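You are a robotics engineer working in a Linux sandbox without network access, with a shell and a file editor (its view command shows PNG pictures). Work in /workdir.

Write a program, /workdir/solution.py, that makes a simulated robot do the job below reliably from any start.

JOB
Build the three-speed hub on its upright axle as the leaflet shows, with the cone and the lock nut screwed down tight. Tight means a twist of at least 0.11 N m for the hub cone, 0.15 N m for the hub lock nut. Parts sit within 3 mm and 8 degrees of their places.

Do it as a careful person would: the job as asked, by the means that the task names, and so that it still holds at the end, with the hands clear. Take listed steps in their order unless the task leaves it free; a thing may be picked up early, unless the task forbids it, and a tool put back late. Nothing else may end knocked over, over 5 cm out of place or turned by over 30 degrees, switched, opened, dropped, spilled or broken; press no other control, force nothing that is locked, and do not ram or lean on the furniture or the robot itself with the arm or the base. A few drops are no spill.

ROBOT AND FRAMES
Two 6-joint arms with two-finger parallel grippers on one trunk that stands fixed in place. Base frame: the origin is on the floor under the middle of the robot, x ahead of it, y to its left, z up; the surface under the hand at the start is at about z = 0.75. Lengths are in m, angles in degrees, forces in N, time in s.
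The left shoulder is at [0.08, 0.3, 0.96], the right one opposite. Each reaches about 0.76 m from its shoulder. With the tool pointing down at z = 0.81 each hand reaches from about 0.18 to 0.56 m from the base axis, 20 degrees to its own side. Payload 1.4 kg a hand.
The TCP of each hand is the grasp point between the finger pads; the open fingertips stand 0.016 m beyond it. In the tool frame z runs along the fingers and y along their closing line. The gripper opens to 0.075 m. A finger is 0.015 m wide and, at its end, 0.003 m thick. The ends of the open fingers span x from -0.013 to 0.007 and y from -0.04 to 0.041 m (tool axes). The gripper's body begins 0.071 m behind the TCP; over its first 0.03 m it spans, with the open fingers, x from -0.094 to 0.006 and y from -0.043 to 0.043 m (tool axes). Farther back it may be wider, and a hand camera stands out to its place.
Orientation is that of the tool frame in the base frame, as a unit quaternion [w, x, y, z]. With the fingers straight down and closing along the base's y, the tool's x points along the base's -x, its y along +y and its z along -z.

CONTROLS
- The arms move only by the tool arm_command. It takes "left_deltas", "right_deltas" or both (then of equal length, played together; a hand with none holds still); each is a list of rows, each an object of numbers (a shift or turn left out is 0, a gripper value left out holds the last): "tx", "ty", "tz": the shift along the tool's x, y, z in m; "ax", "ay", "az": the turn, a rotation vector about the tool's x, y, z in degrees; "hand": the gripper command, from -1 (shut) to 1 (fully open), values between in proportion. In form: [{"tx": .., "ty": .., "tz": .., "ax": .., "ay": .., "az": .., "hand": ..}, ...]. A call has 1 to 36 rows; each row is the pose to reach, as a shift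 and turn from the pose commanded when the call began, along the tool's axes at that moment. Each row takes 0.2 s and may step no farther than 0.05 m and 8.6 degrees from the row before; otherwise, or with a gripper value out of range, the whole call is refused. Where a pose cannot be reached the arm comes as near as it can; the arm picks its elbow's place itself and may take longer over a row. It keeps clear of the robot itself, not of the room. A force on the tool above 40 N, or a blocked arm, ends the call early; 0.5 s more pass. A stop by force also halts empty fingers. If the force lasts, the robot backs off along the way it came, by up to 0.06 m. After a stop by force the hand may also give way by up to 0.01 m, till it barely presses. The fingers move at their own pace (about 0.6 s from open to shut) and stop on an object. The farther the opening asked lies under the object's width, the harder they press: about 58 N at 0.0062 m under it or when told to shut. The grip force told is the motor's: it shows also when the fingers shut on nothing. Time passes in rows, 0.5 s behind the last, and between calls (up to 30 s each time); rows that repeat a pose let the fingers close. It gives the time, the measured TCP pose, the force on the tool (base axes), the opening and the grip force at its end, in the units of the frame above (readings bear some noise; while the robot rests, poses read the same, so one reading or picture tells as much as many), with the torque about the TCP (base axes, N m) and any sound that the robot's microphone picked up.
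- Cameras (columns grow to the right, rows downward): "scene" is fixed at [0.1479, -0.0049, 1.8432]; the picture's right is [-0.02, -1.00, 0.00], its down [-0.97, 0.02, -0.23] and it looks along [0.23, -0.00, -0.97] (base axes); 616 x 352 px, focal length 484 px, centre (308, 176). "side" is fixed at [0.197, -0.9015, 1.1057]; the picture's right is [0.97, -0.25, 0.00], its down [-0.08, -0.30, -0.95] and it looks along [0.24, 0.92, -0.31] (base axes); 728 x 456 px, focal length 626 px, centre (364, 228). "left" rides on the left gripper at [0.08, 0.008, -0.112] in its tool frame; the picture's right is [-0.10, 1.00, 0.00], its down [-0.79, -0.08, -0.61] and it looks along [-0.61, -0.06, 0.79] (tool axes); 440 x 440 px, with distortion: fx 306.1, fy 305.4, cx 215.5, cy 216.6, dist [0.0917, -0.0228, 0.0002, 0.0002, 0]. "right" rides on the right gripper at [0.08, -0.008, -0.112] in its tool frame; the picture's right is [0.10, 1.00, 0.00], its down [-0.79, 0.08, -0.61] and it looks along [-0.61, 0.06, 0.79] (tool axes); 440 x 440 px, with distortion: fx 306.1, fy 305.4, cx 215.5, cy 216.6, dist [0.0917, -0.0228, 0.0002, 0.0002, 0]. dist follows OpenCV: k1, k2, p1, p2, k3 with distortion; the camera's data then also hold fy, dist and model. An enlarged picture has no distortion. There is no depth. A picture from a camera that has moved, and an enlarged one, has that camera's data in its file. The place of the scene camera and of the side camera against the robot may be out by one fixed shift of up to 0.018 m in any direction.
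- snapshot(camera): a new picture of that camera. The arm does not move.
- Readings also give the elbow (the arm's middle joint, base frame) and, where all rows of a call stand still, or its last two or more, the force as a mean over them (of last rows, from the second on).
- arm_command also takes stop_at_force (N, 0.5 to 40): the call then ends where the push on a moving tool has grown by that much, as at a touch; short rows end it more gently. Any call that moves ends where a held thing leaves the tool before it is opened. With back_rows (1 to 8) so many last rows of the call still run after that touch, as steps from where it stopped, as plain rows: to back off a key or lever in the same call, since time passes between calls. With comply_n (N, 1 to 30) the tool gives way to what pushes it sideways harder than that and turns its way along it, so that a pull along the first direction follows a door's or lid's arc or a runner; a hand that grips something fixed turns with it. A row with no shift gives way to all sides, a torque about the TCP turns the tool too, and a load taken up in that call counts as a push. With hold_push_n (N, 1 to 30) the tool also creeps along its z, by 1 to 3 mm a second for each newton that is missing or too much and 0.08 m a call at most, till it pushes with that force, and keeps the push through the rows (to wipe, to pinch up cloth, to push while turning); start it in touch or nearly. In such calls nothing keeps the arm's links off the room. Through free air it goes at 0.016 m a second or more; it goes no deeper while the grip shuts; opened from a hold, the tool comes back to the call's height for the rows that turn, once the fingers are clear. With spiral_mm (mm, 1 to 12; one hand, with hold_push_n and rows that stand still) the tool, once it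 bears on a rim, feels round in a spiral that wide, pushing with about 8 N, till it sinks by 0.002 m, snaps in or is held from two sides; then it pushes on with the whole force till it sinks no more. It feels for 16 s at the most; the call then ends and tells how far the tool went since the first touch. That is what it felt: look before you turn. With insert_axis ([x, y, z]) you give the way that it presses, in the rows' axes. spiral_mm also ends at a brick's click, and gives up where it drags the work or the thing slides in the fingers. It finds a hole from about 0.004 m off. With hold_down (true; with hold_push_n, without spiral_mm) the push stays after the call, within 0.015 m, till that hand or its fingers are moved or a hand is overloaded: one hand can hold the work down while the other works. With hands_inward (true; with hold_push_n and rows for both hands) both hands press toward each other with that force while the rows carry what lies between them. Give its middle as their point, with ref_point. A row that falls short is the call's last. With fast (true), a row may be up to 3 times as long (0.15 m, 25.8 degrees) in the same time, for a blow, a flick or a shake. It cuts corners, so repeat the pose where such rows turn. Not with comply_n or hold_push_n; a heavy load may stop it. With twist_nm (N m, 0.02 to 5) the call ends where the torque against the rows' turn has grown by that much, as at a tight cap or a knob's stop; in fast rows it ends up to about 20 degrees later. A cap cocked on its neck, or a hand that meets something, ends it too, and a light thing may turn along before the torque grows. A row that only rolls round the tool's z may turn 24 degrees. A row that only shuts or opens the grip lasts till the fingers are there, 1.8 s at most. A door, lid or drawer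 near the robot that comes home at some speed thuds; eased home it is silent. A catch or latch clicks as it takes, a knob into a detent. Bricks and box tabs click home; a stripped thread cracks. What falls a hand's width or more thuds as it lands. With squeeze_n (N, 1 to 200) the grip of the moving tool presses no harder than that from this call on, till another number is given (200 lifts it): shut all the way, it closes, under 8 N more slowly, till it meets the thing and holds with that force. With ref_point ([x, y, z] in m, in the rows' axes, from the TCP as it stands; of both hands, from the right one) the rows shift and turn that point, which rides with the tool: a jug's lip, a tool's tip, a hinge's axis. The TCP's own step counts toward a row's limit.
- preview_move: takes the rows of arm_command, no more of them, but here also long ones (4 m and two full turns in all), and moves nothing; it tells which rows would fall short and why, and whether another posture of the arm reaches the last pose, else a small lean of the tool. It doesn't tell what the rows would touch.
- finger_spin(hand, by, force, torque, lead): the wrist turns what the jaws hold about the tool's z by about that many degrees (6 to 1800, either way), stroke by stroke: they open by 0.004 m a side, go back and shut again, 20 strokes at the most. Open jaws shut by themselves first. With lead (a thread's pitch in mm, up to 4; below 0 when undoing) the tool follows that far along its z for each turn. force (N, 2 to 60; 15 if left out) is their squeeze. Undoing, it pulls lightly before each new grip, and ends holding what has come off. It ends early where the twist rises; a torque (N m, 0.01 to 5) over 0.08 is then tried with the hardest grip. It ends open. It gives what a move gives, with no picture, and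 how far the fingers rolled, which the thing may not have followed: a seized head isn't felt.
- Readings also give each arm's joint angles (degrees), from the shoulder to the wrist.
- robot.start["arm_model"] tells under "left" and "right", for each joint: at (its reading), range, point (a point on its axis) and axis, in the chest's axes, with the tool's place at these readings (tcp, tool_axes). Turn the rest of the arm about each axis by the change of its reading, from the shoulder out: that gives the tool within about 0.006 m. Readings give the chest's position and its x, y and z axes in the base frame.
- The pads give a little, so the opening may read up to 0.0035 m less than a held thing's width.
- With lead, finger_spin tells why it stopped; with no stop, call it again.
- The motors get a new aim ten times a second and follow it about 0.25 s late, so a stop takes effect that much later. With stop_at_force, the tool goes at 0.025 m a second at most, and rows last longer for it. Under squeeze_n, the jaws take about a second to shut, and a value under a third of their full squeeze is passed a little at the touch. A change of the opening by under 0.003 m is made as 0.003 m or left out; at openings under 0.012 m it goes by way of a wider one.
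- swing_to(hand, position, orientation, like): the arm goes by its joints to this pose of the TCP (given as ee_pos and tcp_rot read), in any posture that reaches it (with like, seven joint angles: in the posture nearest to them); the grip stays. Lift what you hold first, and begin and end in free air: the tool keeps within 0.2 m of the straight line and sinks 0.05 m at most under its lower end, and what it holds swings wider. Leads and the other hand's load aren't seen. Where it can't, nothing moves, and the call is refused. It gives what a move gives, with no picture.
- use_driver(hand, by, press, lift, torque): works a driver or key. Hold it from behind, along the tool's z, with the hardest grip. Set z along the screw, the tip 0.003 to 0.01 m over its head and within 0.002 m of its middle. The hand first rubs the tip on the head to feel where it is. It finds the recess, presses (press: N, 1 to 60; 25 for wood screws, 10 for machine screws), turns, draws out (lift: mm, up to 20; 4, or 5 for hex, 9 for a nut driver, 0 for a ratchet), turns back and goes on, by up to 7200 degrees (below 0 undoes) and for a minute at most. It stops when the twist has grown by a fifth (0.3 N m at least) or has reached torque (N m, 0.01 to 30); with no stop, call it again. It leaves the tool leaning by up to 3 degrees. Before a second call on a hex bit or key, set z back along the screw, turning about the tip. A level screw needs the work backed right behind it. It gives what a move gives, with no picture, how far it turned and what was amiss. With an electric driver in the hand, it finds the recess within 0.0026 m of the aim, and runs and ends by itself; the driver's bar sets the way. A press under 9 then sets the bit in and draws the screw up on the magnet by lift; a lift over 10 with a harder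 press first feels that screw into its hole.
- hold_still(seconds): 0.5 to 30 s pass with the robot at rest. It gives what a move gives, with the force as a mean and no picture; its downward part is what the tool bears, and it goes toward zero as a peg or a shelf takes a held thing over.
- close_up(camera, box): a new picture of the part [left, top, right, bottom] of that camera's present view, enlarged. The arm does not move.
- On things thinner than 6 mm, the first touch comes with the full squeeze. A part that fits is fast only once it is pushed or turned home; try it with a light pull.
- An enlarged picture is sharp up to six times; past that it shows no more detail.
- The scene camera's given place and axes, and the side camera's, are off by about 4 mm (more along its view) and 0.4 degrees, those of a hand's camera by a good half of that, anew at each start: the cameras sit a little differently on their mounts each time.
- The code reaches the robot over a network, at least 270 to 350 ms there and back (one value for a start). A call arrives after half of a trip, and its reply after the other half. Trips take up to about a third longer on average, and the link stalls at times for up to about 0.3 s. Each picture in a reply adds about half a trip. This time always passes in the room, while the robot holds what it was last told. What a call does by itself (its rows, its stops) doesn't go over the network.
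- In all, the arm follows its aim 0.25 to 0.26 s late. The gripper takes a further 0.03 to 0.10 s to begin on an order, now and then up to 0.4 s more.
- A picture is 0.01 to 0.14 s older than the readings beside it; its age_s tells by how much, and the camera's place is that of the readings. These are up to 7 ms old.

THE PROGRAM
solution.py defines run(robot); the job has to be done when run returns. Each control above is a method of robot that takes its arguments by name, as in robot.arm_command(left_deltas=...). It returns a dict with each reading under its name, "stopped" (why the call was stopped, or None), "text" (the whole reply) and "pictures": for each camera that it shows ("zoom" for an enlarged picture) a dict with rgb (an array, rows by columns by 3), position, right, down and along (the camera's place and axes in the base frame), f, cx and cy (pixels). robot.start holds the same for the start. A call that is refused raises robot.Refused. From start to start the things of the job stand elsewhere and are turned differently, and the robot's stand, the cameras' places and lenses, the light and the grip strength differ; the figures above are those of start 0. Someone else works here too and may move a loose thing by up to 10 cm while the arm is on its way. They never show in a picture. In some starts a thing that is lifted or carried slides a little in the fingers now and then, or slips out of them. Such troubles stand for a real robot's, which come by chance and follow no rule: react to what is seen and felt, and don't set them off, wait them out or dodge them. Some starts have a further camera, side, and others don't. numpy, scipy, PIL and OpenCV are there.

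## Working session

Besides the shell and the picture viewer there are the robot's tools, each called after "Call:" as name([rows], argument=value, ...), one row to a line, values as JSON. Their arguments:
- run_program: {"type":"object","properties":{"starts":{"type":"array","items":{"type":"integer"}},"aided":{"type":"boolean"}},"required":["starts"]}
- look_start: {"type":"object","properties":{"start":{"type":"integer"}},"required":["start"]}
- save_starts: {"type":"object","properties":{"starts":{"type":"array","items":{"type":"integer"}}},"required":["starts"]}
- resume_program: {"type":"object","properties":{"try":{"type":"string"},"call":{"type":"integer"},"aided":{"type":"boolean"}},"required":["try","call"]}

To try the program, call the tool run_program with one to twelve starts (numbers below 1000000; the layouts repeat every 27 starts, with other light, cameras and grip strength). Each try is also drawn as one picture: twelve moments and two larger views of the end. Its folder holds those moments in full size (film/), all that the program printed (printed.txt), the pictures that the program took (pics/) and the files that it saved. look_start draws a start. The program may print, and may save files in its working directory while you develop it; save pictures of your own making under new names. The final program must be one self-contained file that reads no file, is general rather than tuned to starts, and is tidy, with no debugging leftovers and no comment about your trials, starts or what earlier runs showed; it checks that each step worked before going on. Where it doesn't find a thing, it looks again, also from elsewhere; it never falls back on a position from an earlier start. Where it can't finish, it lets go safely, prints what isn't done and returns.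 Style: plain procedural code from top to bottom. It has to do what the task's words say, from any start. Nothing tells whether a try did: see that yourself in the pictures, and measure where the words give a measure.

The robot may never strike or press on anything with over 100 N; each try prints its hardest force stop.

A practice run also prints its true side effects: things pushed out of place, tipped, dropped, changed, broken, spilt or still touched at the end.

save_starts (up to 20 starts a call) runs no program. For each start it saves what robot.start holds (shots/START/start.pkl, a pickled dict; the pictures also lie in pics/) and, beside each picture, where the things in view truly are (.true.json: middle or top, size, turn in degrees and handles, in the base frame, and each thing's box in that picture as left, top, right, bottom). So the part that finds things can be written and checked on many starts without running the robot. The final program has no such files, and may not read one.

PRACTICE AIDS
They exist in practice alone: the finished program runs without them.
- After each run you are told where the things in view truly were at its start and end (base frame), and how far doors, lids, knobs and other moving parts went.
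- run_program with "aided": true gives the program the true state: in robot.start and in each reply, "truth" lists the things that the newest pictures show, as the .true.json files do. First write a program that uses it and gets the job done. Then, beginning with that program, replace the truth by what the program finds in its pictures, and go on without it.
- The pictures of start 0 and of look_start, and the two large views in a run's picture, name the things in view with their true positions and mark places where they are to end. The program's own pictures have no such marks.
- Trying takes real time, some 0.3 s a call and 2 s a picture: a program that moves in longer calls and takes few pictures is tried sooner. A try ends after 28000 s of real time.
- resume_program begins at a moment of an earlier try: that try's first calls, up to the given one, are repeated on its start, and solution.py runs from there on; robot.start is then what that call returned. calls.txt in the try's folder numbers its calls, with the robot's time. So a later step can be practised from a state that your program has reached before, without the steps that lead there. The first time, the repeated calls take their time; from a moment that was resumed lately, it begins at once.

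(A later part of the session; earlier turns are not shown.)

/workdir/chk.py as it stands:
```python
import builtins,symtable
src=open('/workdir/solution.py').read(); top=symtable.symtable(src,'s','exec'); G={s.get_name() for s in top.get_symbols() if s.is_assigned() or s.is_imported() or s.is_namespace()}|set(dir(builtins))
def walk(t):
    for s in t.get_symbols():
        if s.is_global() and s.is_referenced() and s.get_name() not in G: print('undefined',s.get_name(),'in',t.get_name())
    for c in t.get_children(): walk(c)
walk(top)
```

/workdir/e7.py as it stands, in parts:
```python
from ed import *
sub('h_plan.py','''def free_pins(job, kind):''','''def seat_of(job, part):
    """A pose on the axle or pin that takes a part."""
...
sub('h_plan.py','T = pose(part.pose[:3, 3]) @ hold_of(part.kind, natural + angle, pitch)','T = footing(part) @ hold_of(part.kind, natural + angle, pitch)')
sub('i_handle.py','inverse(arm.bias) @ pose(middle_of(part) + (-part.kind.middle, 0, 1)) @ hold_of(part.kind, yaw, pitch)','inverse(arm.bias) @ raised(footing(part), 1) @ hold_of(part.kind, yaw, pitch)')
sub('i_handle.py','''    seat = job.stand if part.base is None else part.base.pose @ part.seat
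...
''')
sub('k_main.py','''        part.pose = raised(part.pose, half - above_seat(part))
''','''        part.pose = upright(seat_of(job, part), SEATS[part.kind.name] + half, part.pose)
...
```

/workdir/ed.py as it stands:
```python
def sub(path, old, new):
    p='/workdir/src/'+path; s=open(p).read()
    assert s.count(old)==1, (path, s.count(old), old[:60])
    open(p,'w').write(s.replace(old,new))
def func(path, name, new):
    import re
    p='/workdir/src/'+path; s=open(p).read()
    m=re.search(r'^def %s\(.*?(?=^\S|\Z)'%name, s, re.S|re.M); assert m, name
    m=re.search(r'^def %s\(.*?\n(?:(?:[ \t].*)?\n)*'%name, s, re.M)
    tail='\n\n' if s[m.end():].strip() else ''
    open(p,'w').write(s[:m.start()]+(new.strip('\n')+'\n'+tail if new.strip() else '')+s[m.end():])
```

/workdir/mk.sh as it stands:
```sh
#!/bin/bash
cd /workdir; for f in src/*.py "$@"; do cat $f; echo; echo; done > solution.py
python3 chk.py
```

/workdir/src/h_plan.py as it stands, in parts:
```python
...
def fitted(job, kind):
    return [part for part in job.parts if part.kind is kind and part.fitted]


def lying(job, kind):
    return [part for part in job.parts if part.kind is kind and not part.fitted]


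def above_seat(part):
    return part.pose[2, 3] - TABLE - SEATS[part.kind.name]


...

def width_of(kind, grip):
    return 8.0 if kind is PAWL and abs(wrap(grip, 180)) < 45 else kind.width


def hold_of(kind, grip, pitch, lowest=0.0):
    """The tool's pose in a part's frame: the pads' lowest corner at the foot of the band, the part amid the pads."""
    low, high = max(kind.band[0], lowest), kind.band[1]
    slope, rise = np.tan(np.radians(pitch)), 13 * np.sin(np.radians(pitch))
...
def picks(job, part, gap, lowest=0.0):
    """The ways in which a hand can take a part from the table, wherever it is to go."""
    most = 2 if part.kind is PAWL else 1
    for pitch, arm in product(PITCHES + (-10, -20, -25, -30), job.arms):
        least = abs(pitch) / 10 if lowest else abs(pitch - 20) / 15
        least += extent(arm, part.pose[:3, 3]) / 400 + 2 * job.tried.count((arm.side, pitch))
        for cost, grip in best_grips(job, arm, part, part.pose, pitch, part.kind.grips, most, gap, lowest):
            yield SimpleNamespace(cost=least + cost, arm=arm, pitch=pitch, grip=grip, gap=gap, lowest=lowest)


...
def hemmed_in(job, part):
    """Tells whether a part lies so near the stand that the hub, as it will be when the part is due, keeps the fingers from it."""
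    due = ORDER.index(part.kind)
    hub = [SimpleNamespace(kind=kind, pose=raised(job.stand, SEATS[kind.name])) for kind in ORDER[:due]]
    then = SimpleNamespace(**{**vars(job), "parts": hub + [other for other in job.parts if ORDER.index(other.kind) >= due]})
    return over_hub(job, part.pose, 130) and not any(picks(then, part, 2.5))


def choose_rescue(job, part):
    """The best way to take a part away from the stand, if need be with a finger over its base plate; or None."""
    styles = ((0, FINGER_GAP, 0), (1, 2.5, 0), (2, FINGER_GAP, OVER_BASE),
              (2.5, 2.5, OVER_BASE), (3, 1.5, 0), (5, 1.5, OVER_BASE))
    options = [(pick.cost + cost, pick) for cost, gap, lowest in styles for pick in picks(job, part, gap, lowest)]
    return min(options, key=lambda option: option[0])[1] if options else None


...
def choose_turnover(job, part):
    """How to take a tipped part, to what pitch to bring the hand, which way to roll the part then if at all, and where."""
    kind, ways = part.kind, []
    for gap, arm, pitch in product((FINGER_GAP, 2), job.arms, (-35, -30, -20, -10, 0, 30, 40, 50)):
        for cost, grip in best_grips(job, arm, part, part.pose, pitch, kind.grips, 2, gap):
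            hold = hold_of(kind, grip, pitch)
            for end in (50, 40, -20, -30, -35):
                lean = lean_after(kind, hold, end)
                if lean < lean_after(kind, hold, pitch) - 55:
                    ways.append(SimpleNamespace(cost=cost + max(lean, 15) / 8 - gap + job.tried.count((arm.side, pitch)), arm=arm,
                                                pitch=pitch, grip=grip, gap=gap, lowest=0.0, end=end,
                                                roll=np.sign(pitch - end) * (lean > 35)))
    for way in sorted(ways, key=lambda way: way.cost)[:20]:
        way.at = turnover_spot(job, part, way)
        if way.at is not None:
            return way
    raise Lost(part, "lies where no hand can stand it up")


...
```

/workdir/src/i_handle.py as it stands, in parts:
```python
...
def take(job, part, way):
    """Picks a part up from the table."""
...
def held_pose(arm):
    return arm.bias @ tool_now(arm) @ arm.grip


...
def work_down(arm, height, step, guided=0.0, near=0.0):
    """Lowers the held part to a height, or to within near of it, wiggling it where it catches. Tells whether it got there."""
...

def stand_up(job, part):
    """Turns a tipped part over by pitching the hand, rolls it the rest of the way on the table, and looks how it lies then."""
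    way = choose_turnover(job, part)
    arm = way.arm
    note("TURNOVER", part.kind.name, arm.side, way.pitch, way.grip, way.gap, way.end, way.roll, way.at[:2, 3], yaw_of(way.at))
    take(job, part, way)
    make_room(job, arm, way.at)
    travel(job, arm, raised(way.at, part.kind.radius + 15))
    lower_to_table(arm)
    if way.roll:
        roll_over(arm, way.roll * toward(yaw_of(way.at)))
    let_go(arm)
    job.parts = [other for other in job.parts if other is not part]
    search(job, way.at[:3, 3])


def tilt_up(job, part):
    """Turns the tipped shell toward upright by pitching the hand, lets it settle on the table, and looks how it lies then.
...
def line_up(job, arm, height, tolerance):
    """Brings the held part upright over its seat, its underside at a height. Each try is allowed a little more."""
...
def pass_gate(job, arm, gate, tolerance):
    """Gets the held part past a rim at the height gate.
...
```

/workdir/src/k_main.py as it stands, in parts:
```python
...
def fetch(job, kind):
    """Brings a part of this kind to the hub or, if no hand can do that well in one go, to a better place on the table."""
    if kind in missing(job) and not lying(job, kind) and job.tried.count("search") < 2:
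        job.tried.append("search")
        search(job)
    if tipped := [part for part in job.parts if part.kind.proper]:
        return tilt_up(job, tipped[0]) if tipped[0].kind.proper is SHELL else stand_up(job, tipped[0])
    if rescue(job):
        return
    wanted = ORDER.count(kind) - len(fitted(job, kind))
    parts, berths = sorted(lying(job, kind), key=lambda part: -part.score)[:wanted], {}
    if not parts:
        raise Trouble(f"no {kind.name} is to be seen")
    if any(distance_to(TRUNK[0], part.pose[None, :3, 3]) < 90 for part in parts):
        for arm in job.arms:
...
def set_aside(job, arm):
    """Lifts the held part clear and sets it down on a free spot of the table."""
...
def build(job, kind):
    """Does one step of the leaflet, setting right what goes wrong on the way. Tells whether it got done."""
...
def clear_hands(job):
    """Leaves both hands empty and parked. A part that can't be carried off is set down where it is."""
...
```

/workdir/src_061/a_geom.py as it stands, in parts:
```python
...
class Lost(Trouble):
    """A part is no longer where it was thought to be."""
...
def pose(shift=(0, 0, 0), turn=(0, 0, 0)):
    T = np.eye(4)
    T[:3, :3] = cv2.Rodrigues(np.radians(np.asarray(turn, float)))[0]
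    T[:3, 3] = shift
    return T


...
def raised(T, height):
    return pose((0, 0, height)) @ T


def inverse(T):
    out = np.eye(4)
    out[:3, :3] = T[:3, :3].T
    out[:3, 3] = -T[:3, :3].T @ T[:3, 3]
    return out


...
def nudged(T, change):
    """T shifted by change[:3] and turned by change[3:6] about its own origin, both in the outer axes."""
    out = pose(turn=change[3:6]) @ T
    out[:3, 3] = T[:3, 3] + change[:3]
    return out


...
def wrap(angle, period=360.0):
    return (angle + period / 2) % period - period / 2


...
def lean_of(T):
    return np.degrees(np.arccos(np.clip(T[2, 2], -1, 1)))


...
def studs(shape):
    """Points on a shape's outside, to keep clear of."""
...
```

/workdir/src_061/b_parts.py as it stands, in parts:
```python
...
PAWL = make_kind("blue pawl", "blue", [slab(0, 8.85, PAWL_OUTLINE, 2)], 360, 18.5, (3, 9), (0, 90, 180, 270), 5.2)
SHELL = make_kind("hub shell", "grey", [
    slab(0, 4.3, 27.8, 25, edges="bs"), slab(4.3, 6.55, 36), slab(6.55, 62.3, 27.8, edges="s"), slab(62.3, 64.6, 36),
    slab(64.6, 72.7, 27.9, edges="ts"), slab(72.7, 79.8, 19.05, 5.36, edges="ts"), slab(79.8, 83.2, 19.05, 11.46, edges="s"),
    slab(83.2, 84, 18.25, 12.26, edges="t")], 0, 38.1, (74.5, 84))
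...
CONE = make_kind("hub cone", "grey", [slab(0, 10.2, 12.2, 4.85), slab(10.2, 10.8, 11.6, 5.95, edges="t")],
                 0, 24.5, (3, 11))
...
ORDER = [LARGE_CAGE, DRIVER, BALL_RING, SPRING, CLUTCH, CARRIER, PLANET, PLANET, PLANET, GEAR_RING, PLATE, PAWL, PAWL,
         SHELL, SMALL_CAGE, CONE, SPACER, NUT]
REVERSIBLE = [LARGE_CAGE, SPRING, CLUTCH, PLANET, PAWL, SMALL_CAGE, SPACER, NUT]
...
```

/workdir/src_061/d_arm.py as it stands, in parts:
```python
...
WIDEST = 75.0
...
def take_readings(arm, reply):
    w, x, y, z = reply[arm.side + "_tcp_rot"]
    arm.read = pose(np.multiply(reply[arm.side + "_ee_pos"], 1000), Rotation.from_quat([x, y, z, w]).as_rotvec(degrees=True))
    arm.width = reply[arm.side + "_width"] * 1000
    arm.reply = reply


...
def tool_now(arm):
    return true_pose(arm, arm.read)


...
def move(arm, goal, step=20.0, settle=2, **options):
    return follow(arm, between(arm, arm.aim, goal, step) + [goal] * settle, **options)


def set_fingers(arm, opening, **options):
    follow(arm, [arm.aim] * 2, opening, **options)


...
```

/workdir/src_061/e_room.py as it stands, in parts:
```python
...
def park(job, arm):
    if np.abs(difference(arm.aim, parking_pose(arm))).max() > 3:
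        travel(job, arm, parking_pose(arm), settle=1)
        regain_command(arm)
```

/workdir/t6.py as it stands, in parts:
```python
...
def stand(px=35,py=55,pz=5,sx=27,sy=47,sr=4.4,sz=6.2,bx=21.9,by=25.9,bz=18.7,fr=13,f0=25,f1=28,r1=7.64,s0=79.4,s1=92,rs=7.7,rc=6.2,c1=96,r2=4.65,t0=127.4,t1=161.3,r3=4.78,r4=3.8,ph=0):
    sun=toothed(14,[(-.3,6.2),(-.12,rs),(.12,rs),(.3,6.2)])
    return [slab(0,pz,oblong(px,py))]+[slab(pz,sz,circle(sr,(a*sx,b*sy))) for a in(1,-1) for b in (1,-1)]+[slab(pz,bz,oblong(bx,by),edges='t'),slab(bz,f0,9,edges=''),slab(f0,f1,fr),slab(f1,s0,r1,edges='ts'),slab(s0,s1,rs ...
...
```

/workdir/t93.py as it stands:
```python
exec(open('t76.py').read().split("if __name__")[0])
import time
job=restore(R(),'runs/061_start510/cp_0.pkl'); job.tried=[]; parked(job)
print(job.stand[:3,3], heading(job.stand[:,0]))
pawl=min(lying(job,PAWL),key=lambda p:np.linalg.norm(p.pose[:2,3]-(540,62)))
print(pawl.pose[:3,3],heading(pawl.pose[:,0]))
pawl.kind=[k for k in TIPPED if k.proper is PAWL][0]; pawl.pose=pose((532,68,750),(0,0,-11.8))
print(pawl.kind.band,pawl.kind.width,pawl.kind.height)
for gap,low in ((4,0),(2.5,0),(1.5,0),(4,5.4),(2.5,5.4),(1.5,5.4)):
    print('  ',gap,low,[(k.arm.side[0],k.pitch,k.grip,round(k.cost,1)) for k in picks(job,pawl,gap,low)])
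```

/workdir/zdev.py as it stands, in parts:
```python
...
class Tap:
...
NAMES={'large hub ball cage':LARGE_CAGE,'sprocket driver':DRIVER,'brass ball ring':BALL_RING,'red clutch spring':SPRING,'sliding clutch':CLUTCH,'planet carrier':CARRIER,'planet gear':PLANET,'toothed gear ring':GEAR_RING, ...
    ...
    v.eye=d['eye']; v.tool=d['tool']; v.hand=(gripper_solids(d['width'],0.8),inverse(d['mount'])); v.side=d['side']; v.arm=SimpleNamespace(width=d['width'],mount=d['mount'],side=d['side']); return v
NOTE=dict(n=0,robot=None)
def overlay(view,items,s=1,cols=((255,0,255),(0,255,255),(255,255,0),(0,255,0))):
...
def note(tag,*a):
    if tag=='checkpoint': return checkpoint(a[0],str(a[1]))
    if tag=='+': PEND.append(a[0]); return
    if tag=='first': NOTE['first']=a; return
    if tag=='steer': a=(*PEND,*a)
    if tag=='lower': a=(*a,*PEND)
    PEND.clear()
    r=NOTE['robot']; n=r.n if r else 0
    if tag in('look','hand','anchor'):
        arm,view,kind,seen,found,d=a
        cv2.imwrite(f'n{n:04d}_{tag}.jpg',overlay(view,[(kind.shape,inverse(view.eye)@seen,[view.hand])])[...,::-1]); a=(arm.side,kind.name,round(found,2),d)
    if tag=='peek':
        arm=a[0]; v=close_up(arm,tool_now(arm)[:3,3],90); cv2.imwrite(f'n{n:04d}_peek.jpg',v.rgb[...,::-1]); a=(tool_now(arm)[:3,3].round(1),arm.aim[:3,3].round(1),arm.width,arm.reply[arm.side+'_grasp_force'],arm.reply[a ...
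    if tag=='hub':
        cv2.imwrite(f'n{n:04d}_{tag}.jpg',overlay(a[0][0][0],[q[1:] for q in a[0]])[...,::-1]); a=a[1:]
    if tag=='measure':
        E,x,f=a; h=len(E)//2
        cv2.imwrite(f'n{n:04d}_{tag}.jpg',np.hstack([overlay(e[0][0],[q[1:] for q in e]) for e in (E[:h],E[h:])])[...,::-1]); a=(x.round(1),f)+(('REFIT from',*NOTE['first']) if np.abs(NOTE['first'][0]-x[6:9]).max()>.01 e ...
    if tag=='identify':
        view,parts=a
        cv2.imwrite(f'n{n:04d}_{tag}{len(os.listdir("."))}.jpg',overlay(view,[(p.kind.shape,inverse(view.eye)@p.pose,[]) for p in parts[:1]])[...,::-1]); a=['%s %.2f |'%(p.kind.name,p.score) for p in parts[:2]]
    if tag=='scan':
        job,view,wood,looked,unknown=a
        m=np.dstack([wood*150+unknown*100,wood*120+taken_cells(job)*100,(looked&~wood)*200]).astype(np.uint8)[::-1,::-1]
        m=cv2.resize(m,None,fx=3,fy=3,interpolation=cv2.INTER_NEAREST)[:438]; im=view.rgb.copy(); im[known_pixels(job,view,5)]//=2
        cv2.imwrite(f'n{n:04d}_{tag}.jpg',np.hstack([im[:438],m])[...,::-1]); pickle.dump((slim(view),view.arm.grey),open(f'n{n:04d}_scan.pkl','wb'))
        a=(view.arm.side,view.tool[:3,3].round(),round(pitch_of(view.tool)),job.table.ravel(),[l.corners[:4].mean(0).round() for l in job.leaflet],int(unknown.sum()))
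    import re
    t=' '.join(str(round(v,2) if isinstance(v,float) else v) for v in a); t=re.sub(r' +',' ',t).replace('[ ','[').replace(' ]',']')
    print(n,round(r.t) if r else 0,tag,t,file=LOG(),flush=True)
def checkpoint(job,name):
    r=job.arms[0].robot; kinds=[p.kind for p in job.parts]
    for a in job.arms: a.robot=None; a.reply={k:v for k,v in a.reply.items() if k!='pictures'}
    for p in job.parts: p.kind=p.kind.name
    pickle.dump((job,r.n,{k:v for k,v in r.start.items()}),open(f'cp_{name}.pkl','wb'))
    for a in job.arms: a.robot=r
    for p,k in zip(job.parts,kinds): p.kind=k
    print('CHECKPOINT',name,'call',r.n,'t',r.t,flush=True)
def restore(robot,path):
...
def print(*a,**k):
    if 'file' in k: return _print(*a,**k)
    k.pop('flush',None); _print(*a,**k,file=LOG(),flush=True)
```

```bash
cd /workdir; cat > x17.py <<'E'
CASE=('061_start507',13,14)
def run(robot):
    global fetch
    cv2.setNumThreads(1)
    robot=Tap(robot); NOTE['robot']=robot; t0=time.time(); now=robot.start
    try:
        job=restore(robot,'/workdir/runs/%s/cp_%d.pkl'%CASE[:2])
        for a in job.arms:
            take_readings(a,now); a.command=a.read; a.aim=tool_now(a); a.adrift=True; a.opening=a.width if a.width>3 else 0; a.held=None
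        real=fetch
        def first(job,kind):
            global fetch
            fetch=real; part=lying(job,kind)[0]; part.pose=raised(job.stand,100); raise Lost(part,'slipped')
        fetch=first
        for n,k in list(enumerate(ORDER))[CASE[1]:CASE[2]]:
            if not build(job,k): print('FAILED',n,k.name); break
            checkpoint(job,str(n+1))
        clear_hands(job)
    except Exception: print(traceback.format_exc()[-1200:])
    print('calls',robot.n,'wall',round(time.time()-t0),'in calls',round(robot.wall),'cpu',round(time.process_time()))
E
./mk.sh zdev.py x17.py
```

```text
(no output)
```

Call:
resume_program(try="061_start507", call=921)

```text
start 507: the program ran to its end; ended at 1390 s after 18 calls; force stops 0; side effects: none; picture: runs/063_start507/film.png
truly, at the start (base frame, m): large hub ball cage middle [0.372, 0.281, 0.753], turned -174.0 degrees; sprocket driver middle [0.455, -0.041, 0.762], turned -85.0 degrees; brass ball ring middle [0.483, 0.526, 0.756], turned -15.0 degrees; red clutch spring middle [0.514, 0.109, 0.754], turned 60.0 degrees; sliding clutch middle [0.505, 0.406, 0.754], turned -121.0 degrees; planet carrier middle [0.445, 0.171, 0.764], turned -3.0 degrees; toothed gear ring middle [0.257, -0.173, 0.771], turned -115.0 degrees; pawl plate middle [0.367, 0.21, 0.759], turned 175.0 degrees; hub shell middle [0.552, -0.169, 0.792], turned 6.0 degrees; small hub ball cage middle [0.365, -0.158, 0.753], turned -39.0 degrees; green axle spacer middle [0.446, -0.173, 0.754], turned -59.0 degrees; planet gear middle [0.403, 0.459, 0.756], turned 4.0 degrees; planet gear middle [0.541, 0.454, 0.756], turned 106.0 degrees; planet gear middle [0.458, 0.271, 0.756], turned 68.0 degrees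; blue pawl middle [0.555, 0.142, 0.755], turned 101.0 degrees; blue pawl middle [0.41, 0.266, 0.755], turned -9.0 degrees
truly, at the end (base frame, m):
```

```bash
cd /workdir; cut -c1-200 runs/063_start507/log.txt | head -70
```

```text
Trouble: the hub shell slipped.
867 1364 adrift left True [0. 0. 0. 0. 0. 0.]
870 1369 adrift right True [0. 0. 0. 0. 0. 0.]
876 1379 anchor right stand 0.81 [-0.98 0.12 -0.37 -0.13 0.1 0.07]
879 1383 anchor left stand 0.72 [-0.08 -1.2 -0.48 0.04 0.04 -0.07]
880 1383 hub hub shell [0.11 0.4 48.24 0.48 1.37] [-0. -0.06 -0.18] [0.15 0.59]
881 1383 hub hub shell [-0.3 0.07 45.82 0.42 1.36] [0.08 0.27 -0.07] [0.15 0.72]
882 1383 hub hub shell [0.15 -0.16 122.19 1.14 1.37] [-0.15 0.16 0.] [0.21 0.]
883 1383 hub hub shell [-0.1 0.1 43.59 1.15 1.37] [0.04 -0.13 -0.09] [0.17 0.48]
Traceback (most recent call last):
  File "solution.py", line 2746, in run
    if not build(job,k): print('FAILED',n,k.name); break
           ~~~~~^^^^^^^
  File "solution.py", line 2583, in build
    look_again(job, part)
    ~~~~~~~~~~^^^^^^^^^^^
  File "solution.py", line 2565, in look_again
    if find_on_hub(job, part):
       ~~~~~~~~~~~^^^^^^^^^^^
  File "solution.py", line 2460, in find_on_hub
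    return part.kind.name in GUIDES and look_for_perch(job, part)
                                        ~~~~~~~~~~~~~~^^^^^^^^^^^
  File "solution.py", line 2237, in look_for_perch
    note("measure", layout(x), x, np.array(found))
    ~~~~^^^^^^^^^^^^^^^^^^^^^^^^^^^^^^^^^^^^^^^^^^
  File "solution.py", line 2691, in note
    cv2.imwrite(f'n{n:04d}_{tag}.jpg',np.hstack([overlay(e[0][0],[q[1:] for q in e]) for e in (E[:h],E[h:])])[...,::-1]); a=(x.round(1),f)+(('REFIT from',*NOTE['first']) if np.abs(NOTE['first'][0]-x[6
                                                                                                                                                                                    ~~~~^^^^^^^^^
KeyError: 'first'

calls 885 wall 32 in calls 16 cpu 16
```

```bash
cd /workdir; sed -i "s/^NOTE=dict(n=0,robot=None)/NOTE=dict(n=0,robot=None,first=(np.zeros(3),))/" zdev.py; sed -i "s/if np.abs(NOTE\['first'\]\[0\]-x\[6:9\]).max()>.01 else/if len(x)>6 and np.abs(NOTE['first'][0]-x[6:9]).max()>.01 else/" zdev.py; ./mk.sh zdev.py x17.py; ls runs/063_start507
```

```text
calls.txt
film
film.png
log.txt
n0876_anchor.jpg
n0879_anchor.jpg
n0880_hub.jpg
n0881_hub.jpg
n0882_hub.jpg
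n0883_hub.jpg
n0885_measure.jpg
pics
printed.txt
solution.py
```

View /workdir/runs/063_start507/n0885_measure.jpg

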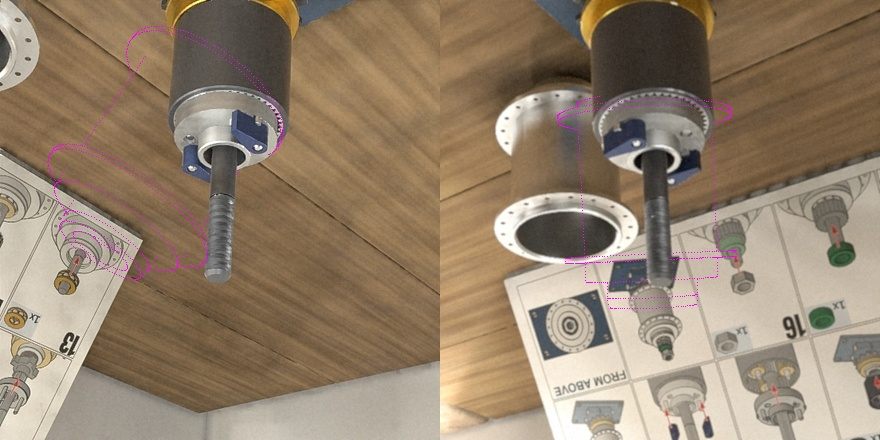

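```bash
cd /workdir; cat > x18.py <<'E'
CASE=('061_start507',13,14)
DROPS={'hub shell':[(106,(0,0),(0,-5))]}
def run(robot):
    global bring_home
    cv2.setNumThreads(1)
    robot=Tap(robot); NOTE['robot']=robot; t0=time.time()
    try:
        job=restore(robot,'/workdir/runs/%s/cp_%d.pkl'%CASE[:2])
        real=bring_home
        def dropping(job,arm,gates):
            todo=DROPS.get(arm.held.kind.name)
            if not todo: return real(job,arm,gates)
            h,off,tilt=todo.pop(0); part=arm.held
            pass_gate(job,arm,*gates[0]); work_down(arm,h+3,35,near=3); line_up(job,arm,h,1.5)
            move(arm,nudged(held_pose(arm),np.r_[off,0,tilt,0])@inverse(held_pose(arm))@arm.aim,step=5)
            part.pose=held_pose(arm); arm.held=None; set_fingers(arm,WIDEST); print('DROPPED',h,off,tilt)
            raise Lost(part,'was dropped')
        bring_home=dropping
        for n,k in list(enumerate(ORDER))[CASE[1]:CASE[2]]:
            if not build(job,k): print('FAILED',n,k.name); break
            checkpoint(job,str(n+1))
        clear_hands(job)
    except Exception: print(traceback.format_exc()[-1200:])
    print('calls',robot.n,'wall',round(time.time()-t0),'in calls',round(robot.wall),'cpu',round(time.process_time()))
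E
grep -n "CHECKPOINT \(2\|9\|13\) " runs/061_start50[3-6]/log.txt;  grep -c "slipped" runs/061_*/log.txt; ./mk.sh zdev.py x18.py
```

```text
runs/061_start503/log.txt:121:CHECKPOINT 2 call 202 t 273.2
runs/061_start503/log.txt:342:CHECKPOINT 9 call 602 t 846.7
runs/061_start503/log.txt:528:CHECKPOINT 13 call 923 t 1261.9
runs/061_start504/log.txt:194:CHECKPOINT 2 call 343 t 487.9
runs/061_start504/log.txt:578:CHECKPOINT 9 call 1041 t 1510.3
runs/061_start504/log.txt:737:CHECKPOINT 13 call 1325 t 1946.5
runs/061_start505/log.txt:132:CHECKPOINT 2 call 212 t 306.6
runs/061_start505/log.txt:393:CHECKPOINT 9 call 673 t 1010.4
runs/061_start505/log.txt:532:CHECKPOINT 13 call 915 t 1382.3
runs/061_start506/log.txt:152:CHECKPOINT 2 call 248 t 336.7
runs/061_start506/log.txt:400:CHECKPOINT 9 call 667 t 923.3
runs/061_start506/log.txt:538:CHECKPOINT 13 call 909 t 1278.3
runs/061_start487/log.txt:0
runs/061_start488/log.txt:0
runs/061_start503/log.txt:0
runs/061_start504/log.txt:2
runs/061_start505/log.txt:1
runs/061_start506/log.txt:0
runs/061_start507/log.txt:1
runs/061_start508/log.txt:0
runs/061_start509/log.txt:0
runs/061_start510/log.txt:0
runs/061_start511/log.txt:0
runs/061_start512/log.txt:0
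```

Call:
resume_program(try="061_start507", call=867)

```text
start 507: the program ran to its end; ended at 1540 s after 159 calls; force stops 0; side effects: none; picture: runs/064_start507/film.png
truly, at the start (base frame, m): large hub ball cage middle [0.372, 0.281, 0.753], turned -174.0 degrees; sprocket driver middle [0.455, -0.041, 0.762], turned -85.0 degrees; brass ball ring middle [0.483, 0.526, 0.756], turned -15.0 degrees; red clutch spring middle [0.514, 0.109, 0.754], turned 60.0 degrees; sliding clutch middle [0.505, 0.406, 0.754], turned -121.0 degrees; planet carrier middle [0.445, 0.171, 0.764], turned -3.0 degrees; toothed gear ring middle [0.257, -0.173, 0.771], turned -115.0 degrees; pawl plate middle [0.367, 0.21, 0.759], turned 175.0 degrees; hub shell middle [0.552, -0.169, 0.792], turned 6.0 degrees; small hub ball cage middle [0.365, -0.158, 0.753], turned -39.0 degrees; green axle spacer middle [0.446, -0.173, 0.754], turned -59.0 degrees; planet gear middle [0.403, 0.459, 0.756], turned 4.0 degrees; planet gear middle [0.541, 0.454, 0.756], turned 106.0 degrees; planet gear middle [0.458, 0.271, 0.756], turned 68.0 degrees; blue pawl middle [0.555, 0.142, 0.755], turned 101.0 degrees; blue pawl middle [0.41, 0.266, 0.755], turned -9.0 degrees
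truly, at the end (base frame, m): sprocket driver middle [0.445, 0.095, 0.793], turned -98.0 degrees; brass ball ring middle [0.445, 0.095, 0.795], turned -73.0 degrees; toothed gear ring middle [0.446, 0.095, 0.822], turned -158.0 degrees; pawl plate middle [0.445, 0.095, 0.851], turned 18.0 degrees; hub shell middle [0.445, 0.095, 0.835], turned 35.0 degrees; small hub ball cage middle [0.365, -0.158, 0.753], turned -39.0 degrees; green axle spacer middle [0.446, -0.173, 0.754], turned -59.0 degrees; blue pawl middle [0.457, 0.105, 0.855], turned 22.0 degrees; blue pawl middle [0.432, 0.086, 0.855], turned -162.0 degrees; hub cone middle [0.253, 0.038, 0.755], turned 46.0 degrees; hub lock nut middle [0.383, -0.045, 0.754], turned 164.0 degrees; stabiliser nut middle [0.045, -0.47, 0.754], turned 180.0 degrees
```

```bash
cd /workdir; cut -c1-200 runs/064_start507/log.txt | grep -v "steer\|lower" | sed -n '/DROPPED/,$p' | head -70
```

```text
DROPPED 106 (0, 0) (0, -5)
Trouble: the hub shell was dropped.
904 1344 adrift right False [-5.16 -5.68 -21.08 -2.31 2.84 -0.15]
912 1359 anchor right stand 0.7 [-0.88 0.15 -0.77 -0.07 0.08 0.07]
915 1363 anchor left stand 0.67 [0.07 -1.45 -0.91 0.01 -0.14 -0.11]
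916 1363 hub hub shell [-0.03 0.41 48.37 1.81 1.38] [0.09 -0.26 -0.09] [0.14 0.07]
917 1363 hub hub shell [0.33 0.21 46.04 0.9 1.36] [0.84 -1.09 0.14] [0.15 0.12]
918 1363 hub hub shell [-0.19 0.15 84.25 2.15 1.35] [0.1 -0.14 -0.15] [0.32 0.35]
919 1363 hub hub shell [-0.13 -0.49 100.72 1.22 1.37] [0.13 0.49 0.02] [0.21 0.]
921 1363 measure [0.9 1.4 -1.8 12.7 -13.3 -0.] [0.57 0.62]
922 1363 hub hub shell [0.59 1.72 91. 18.25 -0.07] [0.3 -0.33 -0.03] [0.69 0.]
923 1363 hub hub shell [0.38 0.98 90.97 18.65 -0.16] [0.22 0.74 -0.06] [0.71 0.]
923 1363 HUNG hub shell 48.47
928 1392 hub hub shell [0.35 1.01 89.31 18.48 -0.13] [0.39 -0.4 0.09] [0.69 0.]
933 1399 grip 37.7 51.8 [-0.04, 0.08, 0.03]
Trouble: the hub shell has to come off again.
934 1403 adrift right False [-5.59 -7.92 -24.48 -3.18 2.81 -0.16]
948 1422 look right hub shell 0.75 [-1.66 0.67 -0.05 0.1 -0.31 0.]
951 1429 WAY hub shell left 30 340 4.0 -7.06 1.95
954 1436 look left hub shell 0.64 [-1.5 -0.87 -1.28 -0.24 -0.11 -0.]
960 1443 look left hub shell 0.64 [0.1 0.12 -0.15 -0.19 -0.07 0.]
961 1445 width 36.5 52.4
964 1448 hand left hub shell 0.7 [0.13 0.06 0.28 -0.27 -0.24 0.]
964 1448 adrift left False [-8.5 8.46 -22.21 2.3 2.63 0.07]
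969 1460 anchor right stand 0.8 [-1. -0.15 -0.56 -0.14 0.1 0.02]
970 1460 hand left hub shell 0.68 [0.11 -0.01 -0.19 0.02 0.1 -0.]
975 1465 measure [-0. 0.1 -0.1 0.1 0. -0. -2.4 -1.7 -0.3 0. 0.2 -0.] [0.69 0. 0.73 0.8]
975 1465 line up [12.14 -2.27 -4.11 -1.34 -2.76 0.04]
978 1469 measure [0. -0. 0. -0. -0. 0. -1.7 -0.1 -0.2 0. 0.1 -0.] [0.69 0. 0.73 0.82]
978 1469 line up [0.02 -3.57 -1.15 0. -0.02 0.]
986 1478 measure [-0. 0. 0. 0. 0. 0. -1. -0.3 -0.4 -0.2 -0.2 -0.3 0.1 0.1 0.2 -0.1 -0.1 -2.5] [0.66 0. 0.51 0.77 0. 0.79]
986 1478 line up [1.15 -2.84 -3.47 -0.05 -0.13 0.]
990 1485 measure [0. -0. -0. -0. -0. -0. -1. -0.4 0.1 -0.2 -0.2 -0.3 0.1 0.1 0.1 -0.1 -0.1 -1.7] [0.65 0. 0.47 0.77 0. 0.75]
990 1485 line up [-0.3 -0.02 -0.49 0.21 0.35 0.]
995 1490 measure [-0. -0. 0. -0. -0. -0. -0.7 -0.3 0. -0.4 -0.3 -0.2 0.2 0.2 0.1 -0.1 0. 4.4] [0.65 0. 0.38 0.78 0. 0.76]
995 1490 line up [0.45 -0.33 -9.24 0.23 0.35 0.]
1001 1501 measure [-0. -0. 0. -0. -0. -0. -0.7 -0.4 0.3 -0.4 -0.3 -0. 0.2 0.2 -0. -0. 0. -5.2] [0.65 0. 0.57 0.76 0. 0.74]
1001 1501 line up [-0.81 0.85 -0.08 0.23 0.36 0.]
1006 1510 measure [0. -0. -0. 0. 0. -0. -0.6 -0.6 -0.1 -0.4 -0. -0. 0.2 0.1 0. -0. 0. 6.4] [0.65 0. 0.45 0.76 0. 0.77]
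1006 1510 line up [-0.32 0.18 0.6 0.11 0.26 0.]
1020 1530 anchor left stand 0.71 [0.61 -0.33 -0.48 -0.08 -0.01 -0.04]
1021 1530 hub hub shell [0.09 -0.52 42.33 0.41 12.84] [-0.21 0.56 -0.21] [0.74 0.74]
1022 1530 hub hub shell [-0.41 0.38 42.5 0.05 12.84] [0.3 -0.07 -0.42] [0.69 0.64]
CHECKPOINT 14 call 1022 t 1530.0
calls 1026 wall 301 in calls 265 cpu 36
```

```bash
cd /workdir; cat >> t93.py <<'E'
print('other grips')
pawl.kind.grips=(0,90,180,270)
_w=width_of
def width_of(kind,grip): return PAWL.height if kind.proper is PAWL and abs(wrap(grip,180))>45 else _w(kind,grip)
for gap,low in ((4,0),(2.5,0),(1.5,0),(4,5.4),(2.5,5.4),(1.5,5.4)):
    print('  ',gap,low,[(k.arm.side[0],k.pitch,k.grip,round(k.cost,1)) for k in picks(job,pawl,gap,low)])
print(pawl.kind.studs.min(0),pawl.kind.studs.max(0))
E
python3 t93.py; sed -n 150,316p src/g_search.py
```

```text
[492.39  48.49 750.  ] 0.3991515473627401
[536.61  71.31 750.  ] -106.2263262911024
(0.4, np.float64(7.09468366042187)) 17.80003349938757 7.788047652918958
   4 0 []
   2.5 0 []
   1.5 0 []
   4 5.4 []
   2.5 5.4 []
   1.5 5.4 []
other grips
   4 0 []
   2.5 0 []
   1.5 0 []
   4 5.4 [('l', 0, 90, np.float64(8.4)), ('l', 50, 270, np.float64(11.1)), ('l', -10, 90, np.float64(8.7)), ('l', -20, 90, np.float64(9.4)), ('l', -25, 90, np.float64(9.8)), ('l', -30, 90, np.float64(10.3))]
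   2.5 5.4 [('l', 0, 90, np.float64(8.1)), ('l', 45, 270, np.float64(11.3)), ('l', 50, 270, np.float64(10.7)), ('l', -10, 90, np.float64(8.4)), ('l', -20, 90, np.float64(9.0)), ('l', -25, 90, np.float64(9.3)), ('l', -30, 90, np.float64(9.8))]
   1.5 5.4 [('l', 0, 90, np.float64(7.8)), ('l', 45, 270, np.float64(11.3)), ('l', 50, 270, np.float64(10.4)), ('l', -10, 90, np.float64(8.0)), ('l', -20, 90, np.float64(8.8)), ('l', -25, 90, np.float64(9.2)), ('l', -30, 90, np.float64(9.7))]
[-4.42 -8.9   0.  ] [4.42 8.9  7.79]
    if len(xs) and len(ys):
        job.table = np.array([(xs.min(), ys.min()), (xs.max(), ys.max())])
        job.walls = walls(max(ys.max(), 400), max(xs.max(), 760))
    offsets = np.stack(np.meshgrid(*[np.arange(-250, 251, CELL)] * 2, indexing="ij"), -1)
    behind_stand, best = (CELLS[..., 0] > job.stand[0, 3] + 70) & (np.abs(CELLS[..., 1] - job.stand[1, 3]) < 250), 1.35
    for yaw in range(-20, 21, 2):
        depth, side = offsets @ toward(yaw)[:2], np.abs(offsets @ toward(yaw + 90)[:2])
        inside = (depth > 0) & (depth < 80) & (side < 210)
        around = (depth > -30) & (depth < 80) & (side < 240) & ~inside
        score = behind_stand * (summed(looked & ~wood, inside / inside.sum()) + summed(wood, around / around.sum()))
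        if score.max() > best:
            best, foot = score.max(), pose(CELLS.reshape(-1, 3)[score.argmax()], (0, 0, yaw))
            job.leaflet = (convex(apply(foot, LEAFLET)),)


def wood_cells(view, apart, gripper):
    """The cells of the table that a picture shows as bare wood, and those that it shows at all."""
    local = apply(inverse(view.eye), CELLS)
    pixels, near = to_pixels(view, local), (local[..., 2] > 50) & (np.linalg.norm(local, axis=2) < 700)
    plain = (apart < 0.11) & (np.linalg.norm((tints(view)[..., :2] - view.arm.grey - WOOD) * (1.5, 1), axis=2) < 0.22)
    plain &= grown(cv2.erode(np.uint8(apart > 0.16), np.ones((2, 2))), 3) == 0
    return (near & (sample(np.float32(image & ~gripper), pixels) > 0.9) for image in (plain, np.ones_like(plain)))


def odd_patches(job, view, apart, gripper, bulky):
    """The places and widths of patches on the table that are neither wood nor anything known, the largest first.

    One that is not seen whole counts only if its area is over bulky.
    """
    rows, columns = np.indices(apart.shape)
    odd = (apart > 0.16) & ~known_pixels(job, view, 5) & within_table(job, on_level(view, np.dstack([columns, rows]), TABLE))
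    odd = cv2.morphologyEx(odd.astype(np.uint8), cv2.MORPH_OPEN, np.ones((2, 2)))
    odd = cv2.morphologyEx(odd, cv2.MORPH_CLOSE, np.ones((5, 5)))
    count, labels, stats, _ = cv2.connectedComponentsWithStats(odd)
    cut = grown(gripper, 2) > 0
    cut[:3] = cut[:, :3] = cut[:, -3:] = True
    patches = []
    for k in 1 + np.argsort(-stats[1:count, cv2.CC_STAT_AREA]):
        place = on_level(view, stats[k, :2] + stats[k, 2:4] / 2, TABLE + 8)
        scale = apply(inverse(view.eye), place)[2] / view.f
        area, width = stats[k, cv2.CC_STAT_AREA] * scale ** 2, stats[k, 2:4].max() * scale
        near = np.linalg.norm(place - view.eye[:3, 3]) < 580
        if near and area > max(45, 0.1 * width ** 2) and width < 190 and (area > bulky or not cut[labels == k].any()):
            patches.append((place, width))
    return patches


def middle_of(part):
    return apply(part.pose, (part.kind.middle, 0, 0))


def cut_off(view, part):
    pixels = to_pixels(view, apply(inverse(view.eye) @ part.pose, part.kind.studs))
    return (pixels < 2).any() or (pixels > np.array(view.rgb.shape[1::-1]) - 3).any()


def name_patch(job, arm, kinds, place, width):
    """Enlarges a patch and notes the parts in it. Tells whether there were any."""
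    view, count = close_up(arm, place, 1.3 * width + 25), len(job.parts)
    while (part := identify(job, view, kinds)) is not None and part.score > 0.44:
        if cut_off(view, part):
            centred = close_up(arm, middle_of(part) + UP * part.kind.height / 2, 2.6 * part.kind.radius + 25)
            whole = identify(job, centred, kinds)
            part = whole if whole is not None and whole.score > 0.44 else part
        rivals = [other for other in job.parts if not other.fitted
                  and np.linalg.norm((middle_of(other) - middle_of(part))[:2]) < 0.7 * (other.kind.radius + part.kind.radius)]
        if any(other.score >= part.score for other in rivals):
            break
        job.parts = [other for other in job.parts if all(other is not rival for rival in rivals)] + [part]
        note("FOUND", part.kind.name, middle_of(part)[:2], heading(part.pose[:, 0]), part.score)
    return len(job.parts) > count


def lookouts(arm):
    """Poses high above the table from which the arm can look over it."""
    poses = [tool_pose(arm.points[0] * (1, 1, 0) + reach * toward(yaw) + (0, 0, 1000), yaw, pitch)
             for reach, yaw, pitch in product(range(170, 471, 60), arm.outward * np.arange(-75, 61, 15), (-12, 0, 12, 24))]
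    return [T for T in poses if 170 < T[0, 3] < 530 and arm.outward * T[1, 3] > 0 and reaches(arm, T, 5)]


def in_sight(arm, T, cells, screens):
    """Which cells the camera sees from near by and past the shut fingers and the screens, with the tool at T."""
    eye = T @ arm.mount
    local = apply(inverse(eye), cells)
    across, down = np.abs(local[:, 0]) / np.maximum(local[:, 2], 1), local[:, 1] / np.maximum(local[:, 2], 1)
    seen = (across < 0.62) & (down > -0.62) & (down < np.minimum(0.3, 1.3 * across - 0.24))
    seen &= np.linalg.norm(local, axis=1) < 530
    seen[seen] = ~covered(screens, cells[seen], eye[:3, 3])
    return seen


def tall_things(job):
    solids = [apply(job.stand, prism(10, 0, AXLE_TIP)), apply(job.stand, box((-22, 22), (-26, 26), (0, 20)))]
    solids += [apply(part.pose, prism(part.kind.radius, 0, part.kind.height))
               for part in job.parts if part.pose[2, 3] + part.kind.height > TABLE + 20]
    return tuple(convex(corners) for corners in solids) + job.leaflet


def taken_cells(job):
    """The cells under and close round the stand, the leaflet and the parts already found."""
    taken = (np.abs(apply(inverse(job.stand), CELLS)[..., :2]) < (42, 62)).all(2)
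    for solid in job.leaflet:
        taken |= distance_to(solid, CELLS.reshape(-1, 3) + 5 * UP).reshape(taken.shape) < 8
    for part in job.parts:
        taken |= np.linalg.norm((CELLS - middle_of(part))[..., :2], axis=2) < part.kind.radius + 7
    return taken


def go_to_lookout(job, weights, least):
    """Moves the arm that can see most of the weighted cells for the shortest way. Returns it, or None if none sees enough."""
    cells, weights, screens = CELLS[weights > 0], weights[weights > 0], tall_things(job)
    stride, options = 1 + len(cells) // 1200, []
    for arm in job.arms:
        other = other_arm(job, arm)
        for T in arm.lookouts:
            gain = stride * weights[::stride] @ in_sight(arm, T, cells[::stride], screens)
            way = np.linalg.norm(difference(T, arm.aim) * (1, 1, 1, 4, 4, 4))
            if gain > least and way > 50:
                options.append((gain / (600 + way + np.linalg.norm(difference(parking_pose(other), other.aim)[:3])), arm, T))
    for _, arm, T in sorted(options, key=lambda option: -option[0]):
        if clearance(job, T, gripper_solids(0), job.fixed_points) > 15:
            make_room(job, arm, T)
            if arm.opening:
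                set_fingers(arm, 0, squeeze_n=200)
            if plan_route(job, arm, arm.aim, T):
                travel(job, arm, T)
                return arm
    return None


def missing(job):
    found = [part.kind.proper or part.kind for part in job.parts]
    return [kind for kind in KINDS if found.count(kind) < ORDER.count(kind)]


def search(job, near=None, mapping=False):
    """Looks over the table, or the part of it near a point, for parts not yet found; with mapping, also for its edges."""
    area = (np.abs(CELLS[..., 1] - job.stand[1, 3]) < 500) & (CELLS[..., 0] < 770)
    area &= True if near is None else np.linalg.norm(CELLS[..., :2] - near[:2], axis=2) < 135
    wood, looked, tries, puzzles = np.zeros_like(area), np.zeros_like(area), np.zeros(area.shape), []
    for _ in range(30 if near is None else 6):
        unknown = area & ~wood & ~taken_cells(job) & (within_table(job, CELLS) | (mapping & ~looked))
        unknown = cv2.morphologyEx(unknown.astype(np.uint8), cv2.MORPH_OPEN, np.ones((2, 2))) > 0
        if not missing(job):
            unknown &= mapping & ~looked
        arm = go_to_lookout(job, unknown * 0.3 ** tries, 2 if missing(job) else 400)
        if arm is None:
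            break
        view = snapshot(arm)
        apart, gripper = against_wood(view)[1], silhouette(view, gripper_solids(arm.width, 2.5)[:-1], inverse(arm.mount)) > 0
        bare, shown = wood_cells(view, apart, gripper)
        wood, looked = wood | bare, looked | shown
        tries += in_sight(arm, arm.aim, CELLS.reshape(-1, 3), tall_things(job)).reshape(area.shape)
        if mapping:
            map_room(job, wood, looked)
        note("scan", job, view, wood, looked, unknown)
        done = []
        while missing(job):
            bulky = 3000 if SHELL in missing(job) and not mapping else np.inf
            patches = [(place, width) for place, width in odd_patches(job, view, apart, gripper, bulky)
                       if sum(np.linalg.norm(place - other) < 15 for other in puzzles + 2 * done) < 2]
            if not patches:
                break
            done.append(patches[0][0])
            tipped = [kind for kind in TIPPED if not mapping and kind.proper in missing(job)]
            if not name_patch(job, arm, KINDS + tipped, *patches[0]):
                puzzles.append(patches[0][0])
```

```bash
cd /workdir; python3 - <<'E'
from ed import *
func('h_plan.py','width_of','''
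def width_of(kind, grip):
    """How wide a part is between the fingers. A pawl is narrow across, and a part on its side may be taken by its faces."""
    if abs(wrap(grip, 180)) < 45:
        return 8.0 if kind is PAWL else kind.width
    return kind.proper.height if kind.proper in REVERSIBLE else kind.width
''')
sub('h_plan.py','''    most = 2 if part.kind is PAWL else 1
''','''    most, grips = 2 if part.kind is PAWL else 1, range(0, 360, 90) if part.kind.proper in REVERSIBLE else part.kind.grips
''')
sub('h_plan.py','part.pose, pitch, part.kind.grips, most, gap, lowest)','part.pose, pitch, grips, most, gap, lowest)')
sub('h_plan.py','''    """How to take a tipped part, to what pitch to bring the hand, which way to roll the part then if at all, and where."""''','''    """How to take a tipped part, to what pitch to bring the hand, which way to roll the part then, and where; or None."""''')
sub('h_plan.py','''        if way.at is not None:
            return way
    raise Lost(part, "lies where no hand can stand it up")
''','''        if way.at is not None:
            return way
    return None
''')
sub('i_handle.py','''def stand_up(job, part):''','''def stand_up(job, part, way):''')
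sub('i_handle.py','''    way = choose_turnover(job, part)
    arm = way.arm
''','''    arm = way.arm
''')
func('k_main.py','rescue','''
def move_away(job, part):
    """Takes a part from a tight place to a free spot of the table. Tells whether there was a way."""
    pick = choose_rescue(job, part) if job.tried.count("rescue") < 4 else None
    if pick:
        note("RESCUE", part.kind.name, pick.arm.side, pick.pitch, pick.grip, pick.gap, pick.lowest)
        job.tried.append("rescue")
        take(job, part, pick)
        set_aside(job, pick.arm)
        park(job, pick.arm)
    return pick is not None


def rescue(job):
    """Moves a part away from the stand that the growing hub would shut in. Tells whether it has moved one."""
    stuck = [part for part in job.parts if not part.fitted and hemmed_in(job, part)]
    if any(move_away(job, part) for part in stuck):
        return True
    if stuck and "second look" not in job.tried:
        job.tried.append("second look")
        raise Lost(stuck[0], "lies too near the stand")
    return False


def set_upright(job, part):
    """Stands a tipped part up, or first moves it to where there is room for that."""
    if part.kind.proper is SHELL:
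        tilt_up(job, part)
    elif way := choose_turnover(job, part):
        stand_up(job, part, way)
    elif not move_away(job, part):
        raise Lost(part, "lies where no hand can stand it up")
''')
sub('k_main.py','''return tilt_up(job, tipped[0]) if tipped[0].kind.proper is SHELL else stand_up(job, tipped[0])''','''return set_upright(job, tipped[0])''')
E
cat > x19.py <<'E'
LAST=15
final_run=run
def run(robot):
    global bring_home, follow
    cv2.setNumThreads(1)
    robot=Tap(robot); NOTE['robot']=robot; t0=time.time()
    rng=np.random.default_rng(int(robot.start['pictures']['left']['rgb'].sum()))
    real,real_follow,S,seen=bring_home,follow,dict(left=None),[]
    def my_follow(arm,poses,opening=None,**o):
        if S['left'] is None or arm.held is None or opening is not None: return real_follow(arm,poses,opening,**o)
        k=S['left']
        if k>=len(poses):
            S['left']-=len(poses); return real_follow(arm,poses,opening,**o)
        S['left']=None; part=arm.held
        if k: real_follow(arm,poses[:k],**o)
        if arm.held is None: return False
        part.pose=held_pose(arm); arm.held=None
        real_follow(arm,(poses[k:]+[poses[-1]]*3)[:3],min(arm.width+8,WIDEST))
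        print('DROPPED',part.kind.name,(part.pose[:3,3]-JOB[0].stand[:3,3]).round(1),'lean',round(lean_of(part.pose),1),'call',robot.n)
        raise Lost(part,'was dropped')
    JOB=[None]
    def dropping(job,arm,gates):
        JOB[0]=job; key=(arm.held.kind.name,len(fitted(job,arm.held.kind)))
        if key not in seen and rng.random()<0.5: S['left']=int(rng.integers(0,35*len(gates)))
        seen.append(key)
        try: return real(job,arm,gates)
        finally: S['left']=None
    bring_home,follow=dropping,my_follow
    try:
        del ORDER[LAST:]; final_run(robot)
    except Exception: print(traceback.format_exc()[-1200:])
    print('calls',robot.n,'wall',round(time.time()-t0),'in calls',round(robot.wall),'cpu',round(time.process_time()))
E
grep -n "KINDS\|ORDER" src/g_search.py src/f_survey.py src/b_parts.py; ./mk.sh zdev.py x19.py; python3 t93.py | head -12
```

```text
src/g_search.py:9:KINDS = list({kind.name: kind for kind in ORDER}.values())
src/g_search.py:53:    return cv2.filter2D(image.astype(np.float32), -1, mask.astype(np.float32), borderType=cv2.BORDER_CONSTANT)
src/g_search.py:125:    for fill, at, kind in sorted(guesses, key=lambda guess: -guess[0])[:4 + 3 * (len(kinds) - len(KINDS))]:
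src/g_search.py:282:    return [kind for kind in KINDS if found.count(kind) < ORDER.count(kind)]
src/g_search.py:315:            if not name_patch(job, arm, KINDS + tipped, *patches[0]):
src/b_parts.py:106:ORDER = [LARGE_CAGE, DRIVER, BALL_RING, SPRING, CLUTCH, CARRIER, PLANET, PLANET, PLANET, GEAR_RING, PLATE, PAWL, PAWL,
[492.39  48.49 750.  ] 0.3991515473627401
[536.61  71.31 750.  ] -106.2263262911024
(0.4, np.float64(7.09468366042187)) 17.80003349938757 7.788047652918958
   4 0 []
   2.5 0 []
   1.5 0 []
   4 5.4 [('l', 0, 90, np.float64(8.4)), ('l', 50, 270, np.float64(11.1)), ('l', -10, 90, np.float64(8.7)), ('l', -20, 90, np.float64(9.4)), ('l', -25, 90, np.float64(9.8)), ('l', -30, 90, np.float64(10.3))]
   2.5 5.4 [('l', 0, 90, np.float64(8.1)), ('l', 45, 270, np.float64(11.3)), ('l', 50, 270, np.float64(10.7)), ('l', -10, 90, np.float64(8.4)), ('l', -20, 90, np.float64(9.0)), ('l', -25, 90, np.float64(9.3)), ('l', -30, 90, np.float64(9.8))]
   1.5 5.4 [('l', 0, 90, np.float64(7.8)), ('l', 45, 270, np.float64(11.3)), ('l', 50, 270, np.float64(10.4)), ('l', -10, 90, np.float64(8.0)), ('l', -20, 90, np.float64(8.8)), ('l', -25, 90, np.float64(9.2)), ('l', -30, 90, np.float64(9.7))]
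other grips
   4 0 []
   2.5 0 []
```

```bash
cd /workdir; python3 - <<'E'
s=open('x19.py').read()
s=s.replace("global bring_home, follow","global bring_home, follow, build, find_on_hub")
s=s.replace("""    try:
        del ORDER[LAST:]; final_run(robot)""","""    real_build,real_find=build,find_on_hub
    def build(job,kind): return kind is not CONE and real_build(job,kind)
    def find_on_hub(job,part):
        ok=real_find(job,part)
        if not ok or above_seat(part)>1.6:
            print('TRUTH',ok,part.kind.name,round(above_seat(part),1),[(np.round(np.array(t['centre'])*1000-job.stand[:3,3]).tolist(),t.get('tilt')) for t in getattr(robot,'truth',[]) if NAMES.get(t['name']) is part.kind])
        return ok
    try:
        final_run(robot)""")
open('x19.py','w').write(s)
E
./mk.sh zdev.py x19.py
```

```text
(no output)
```

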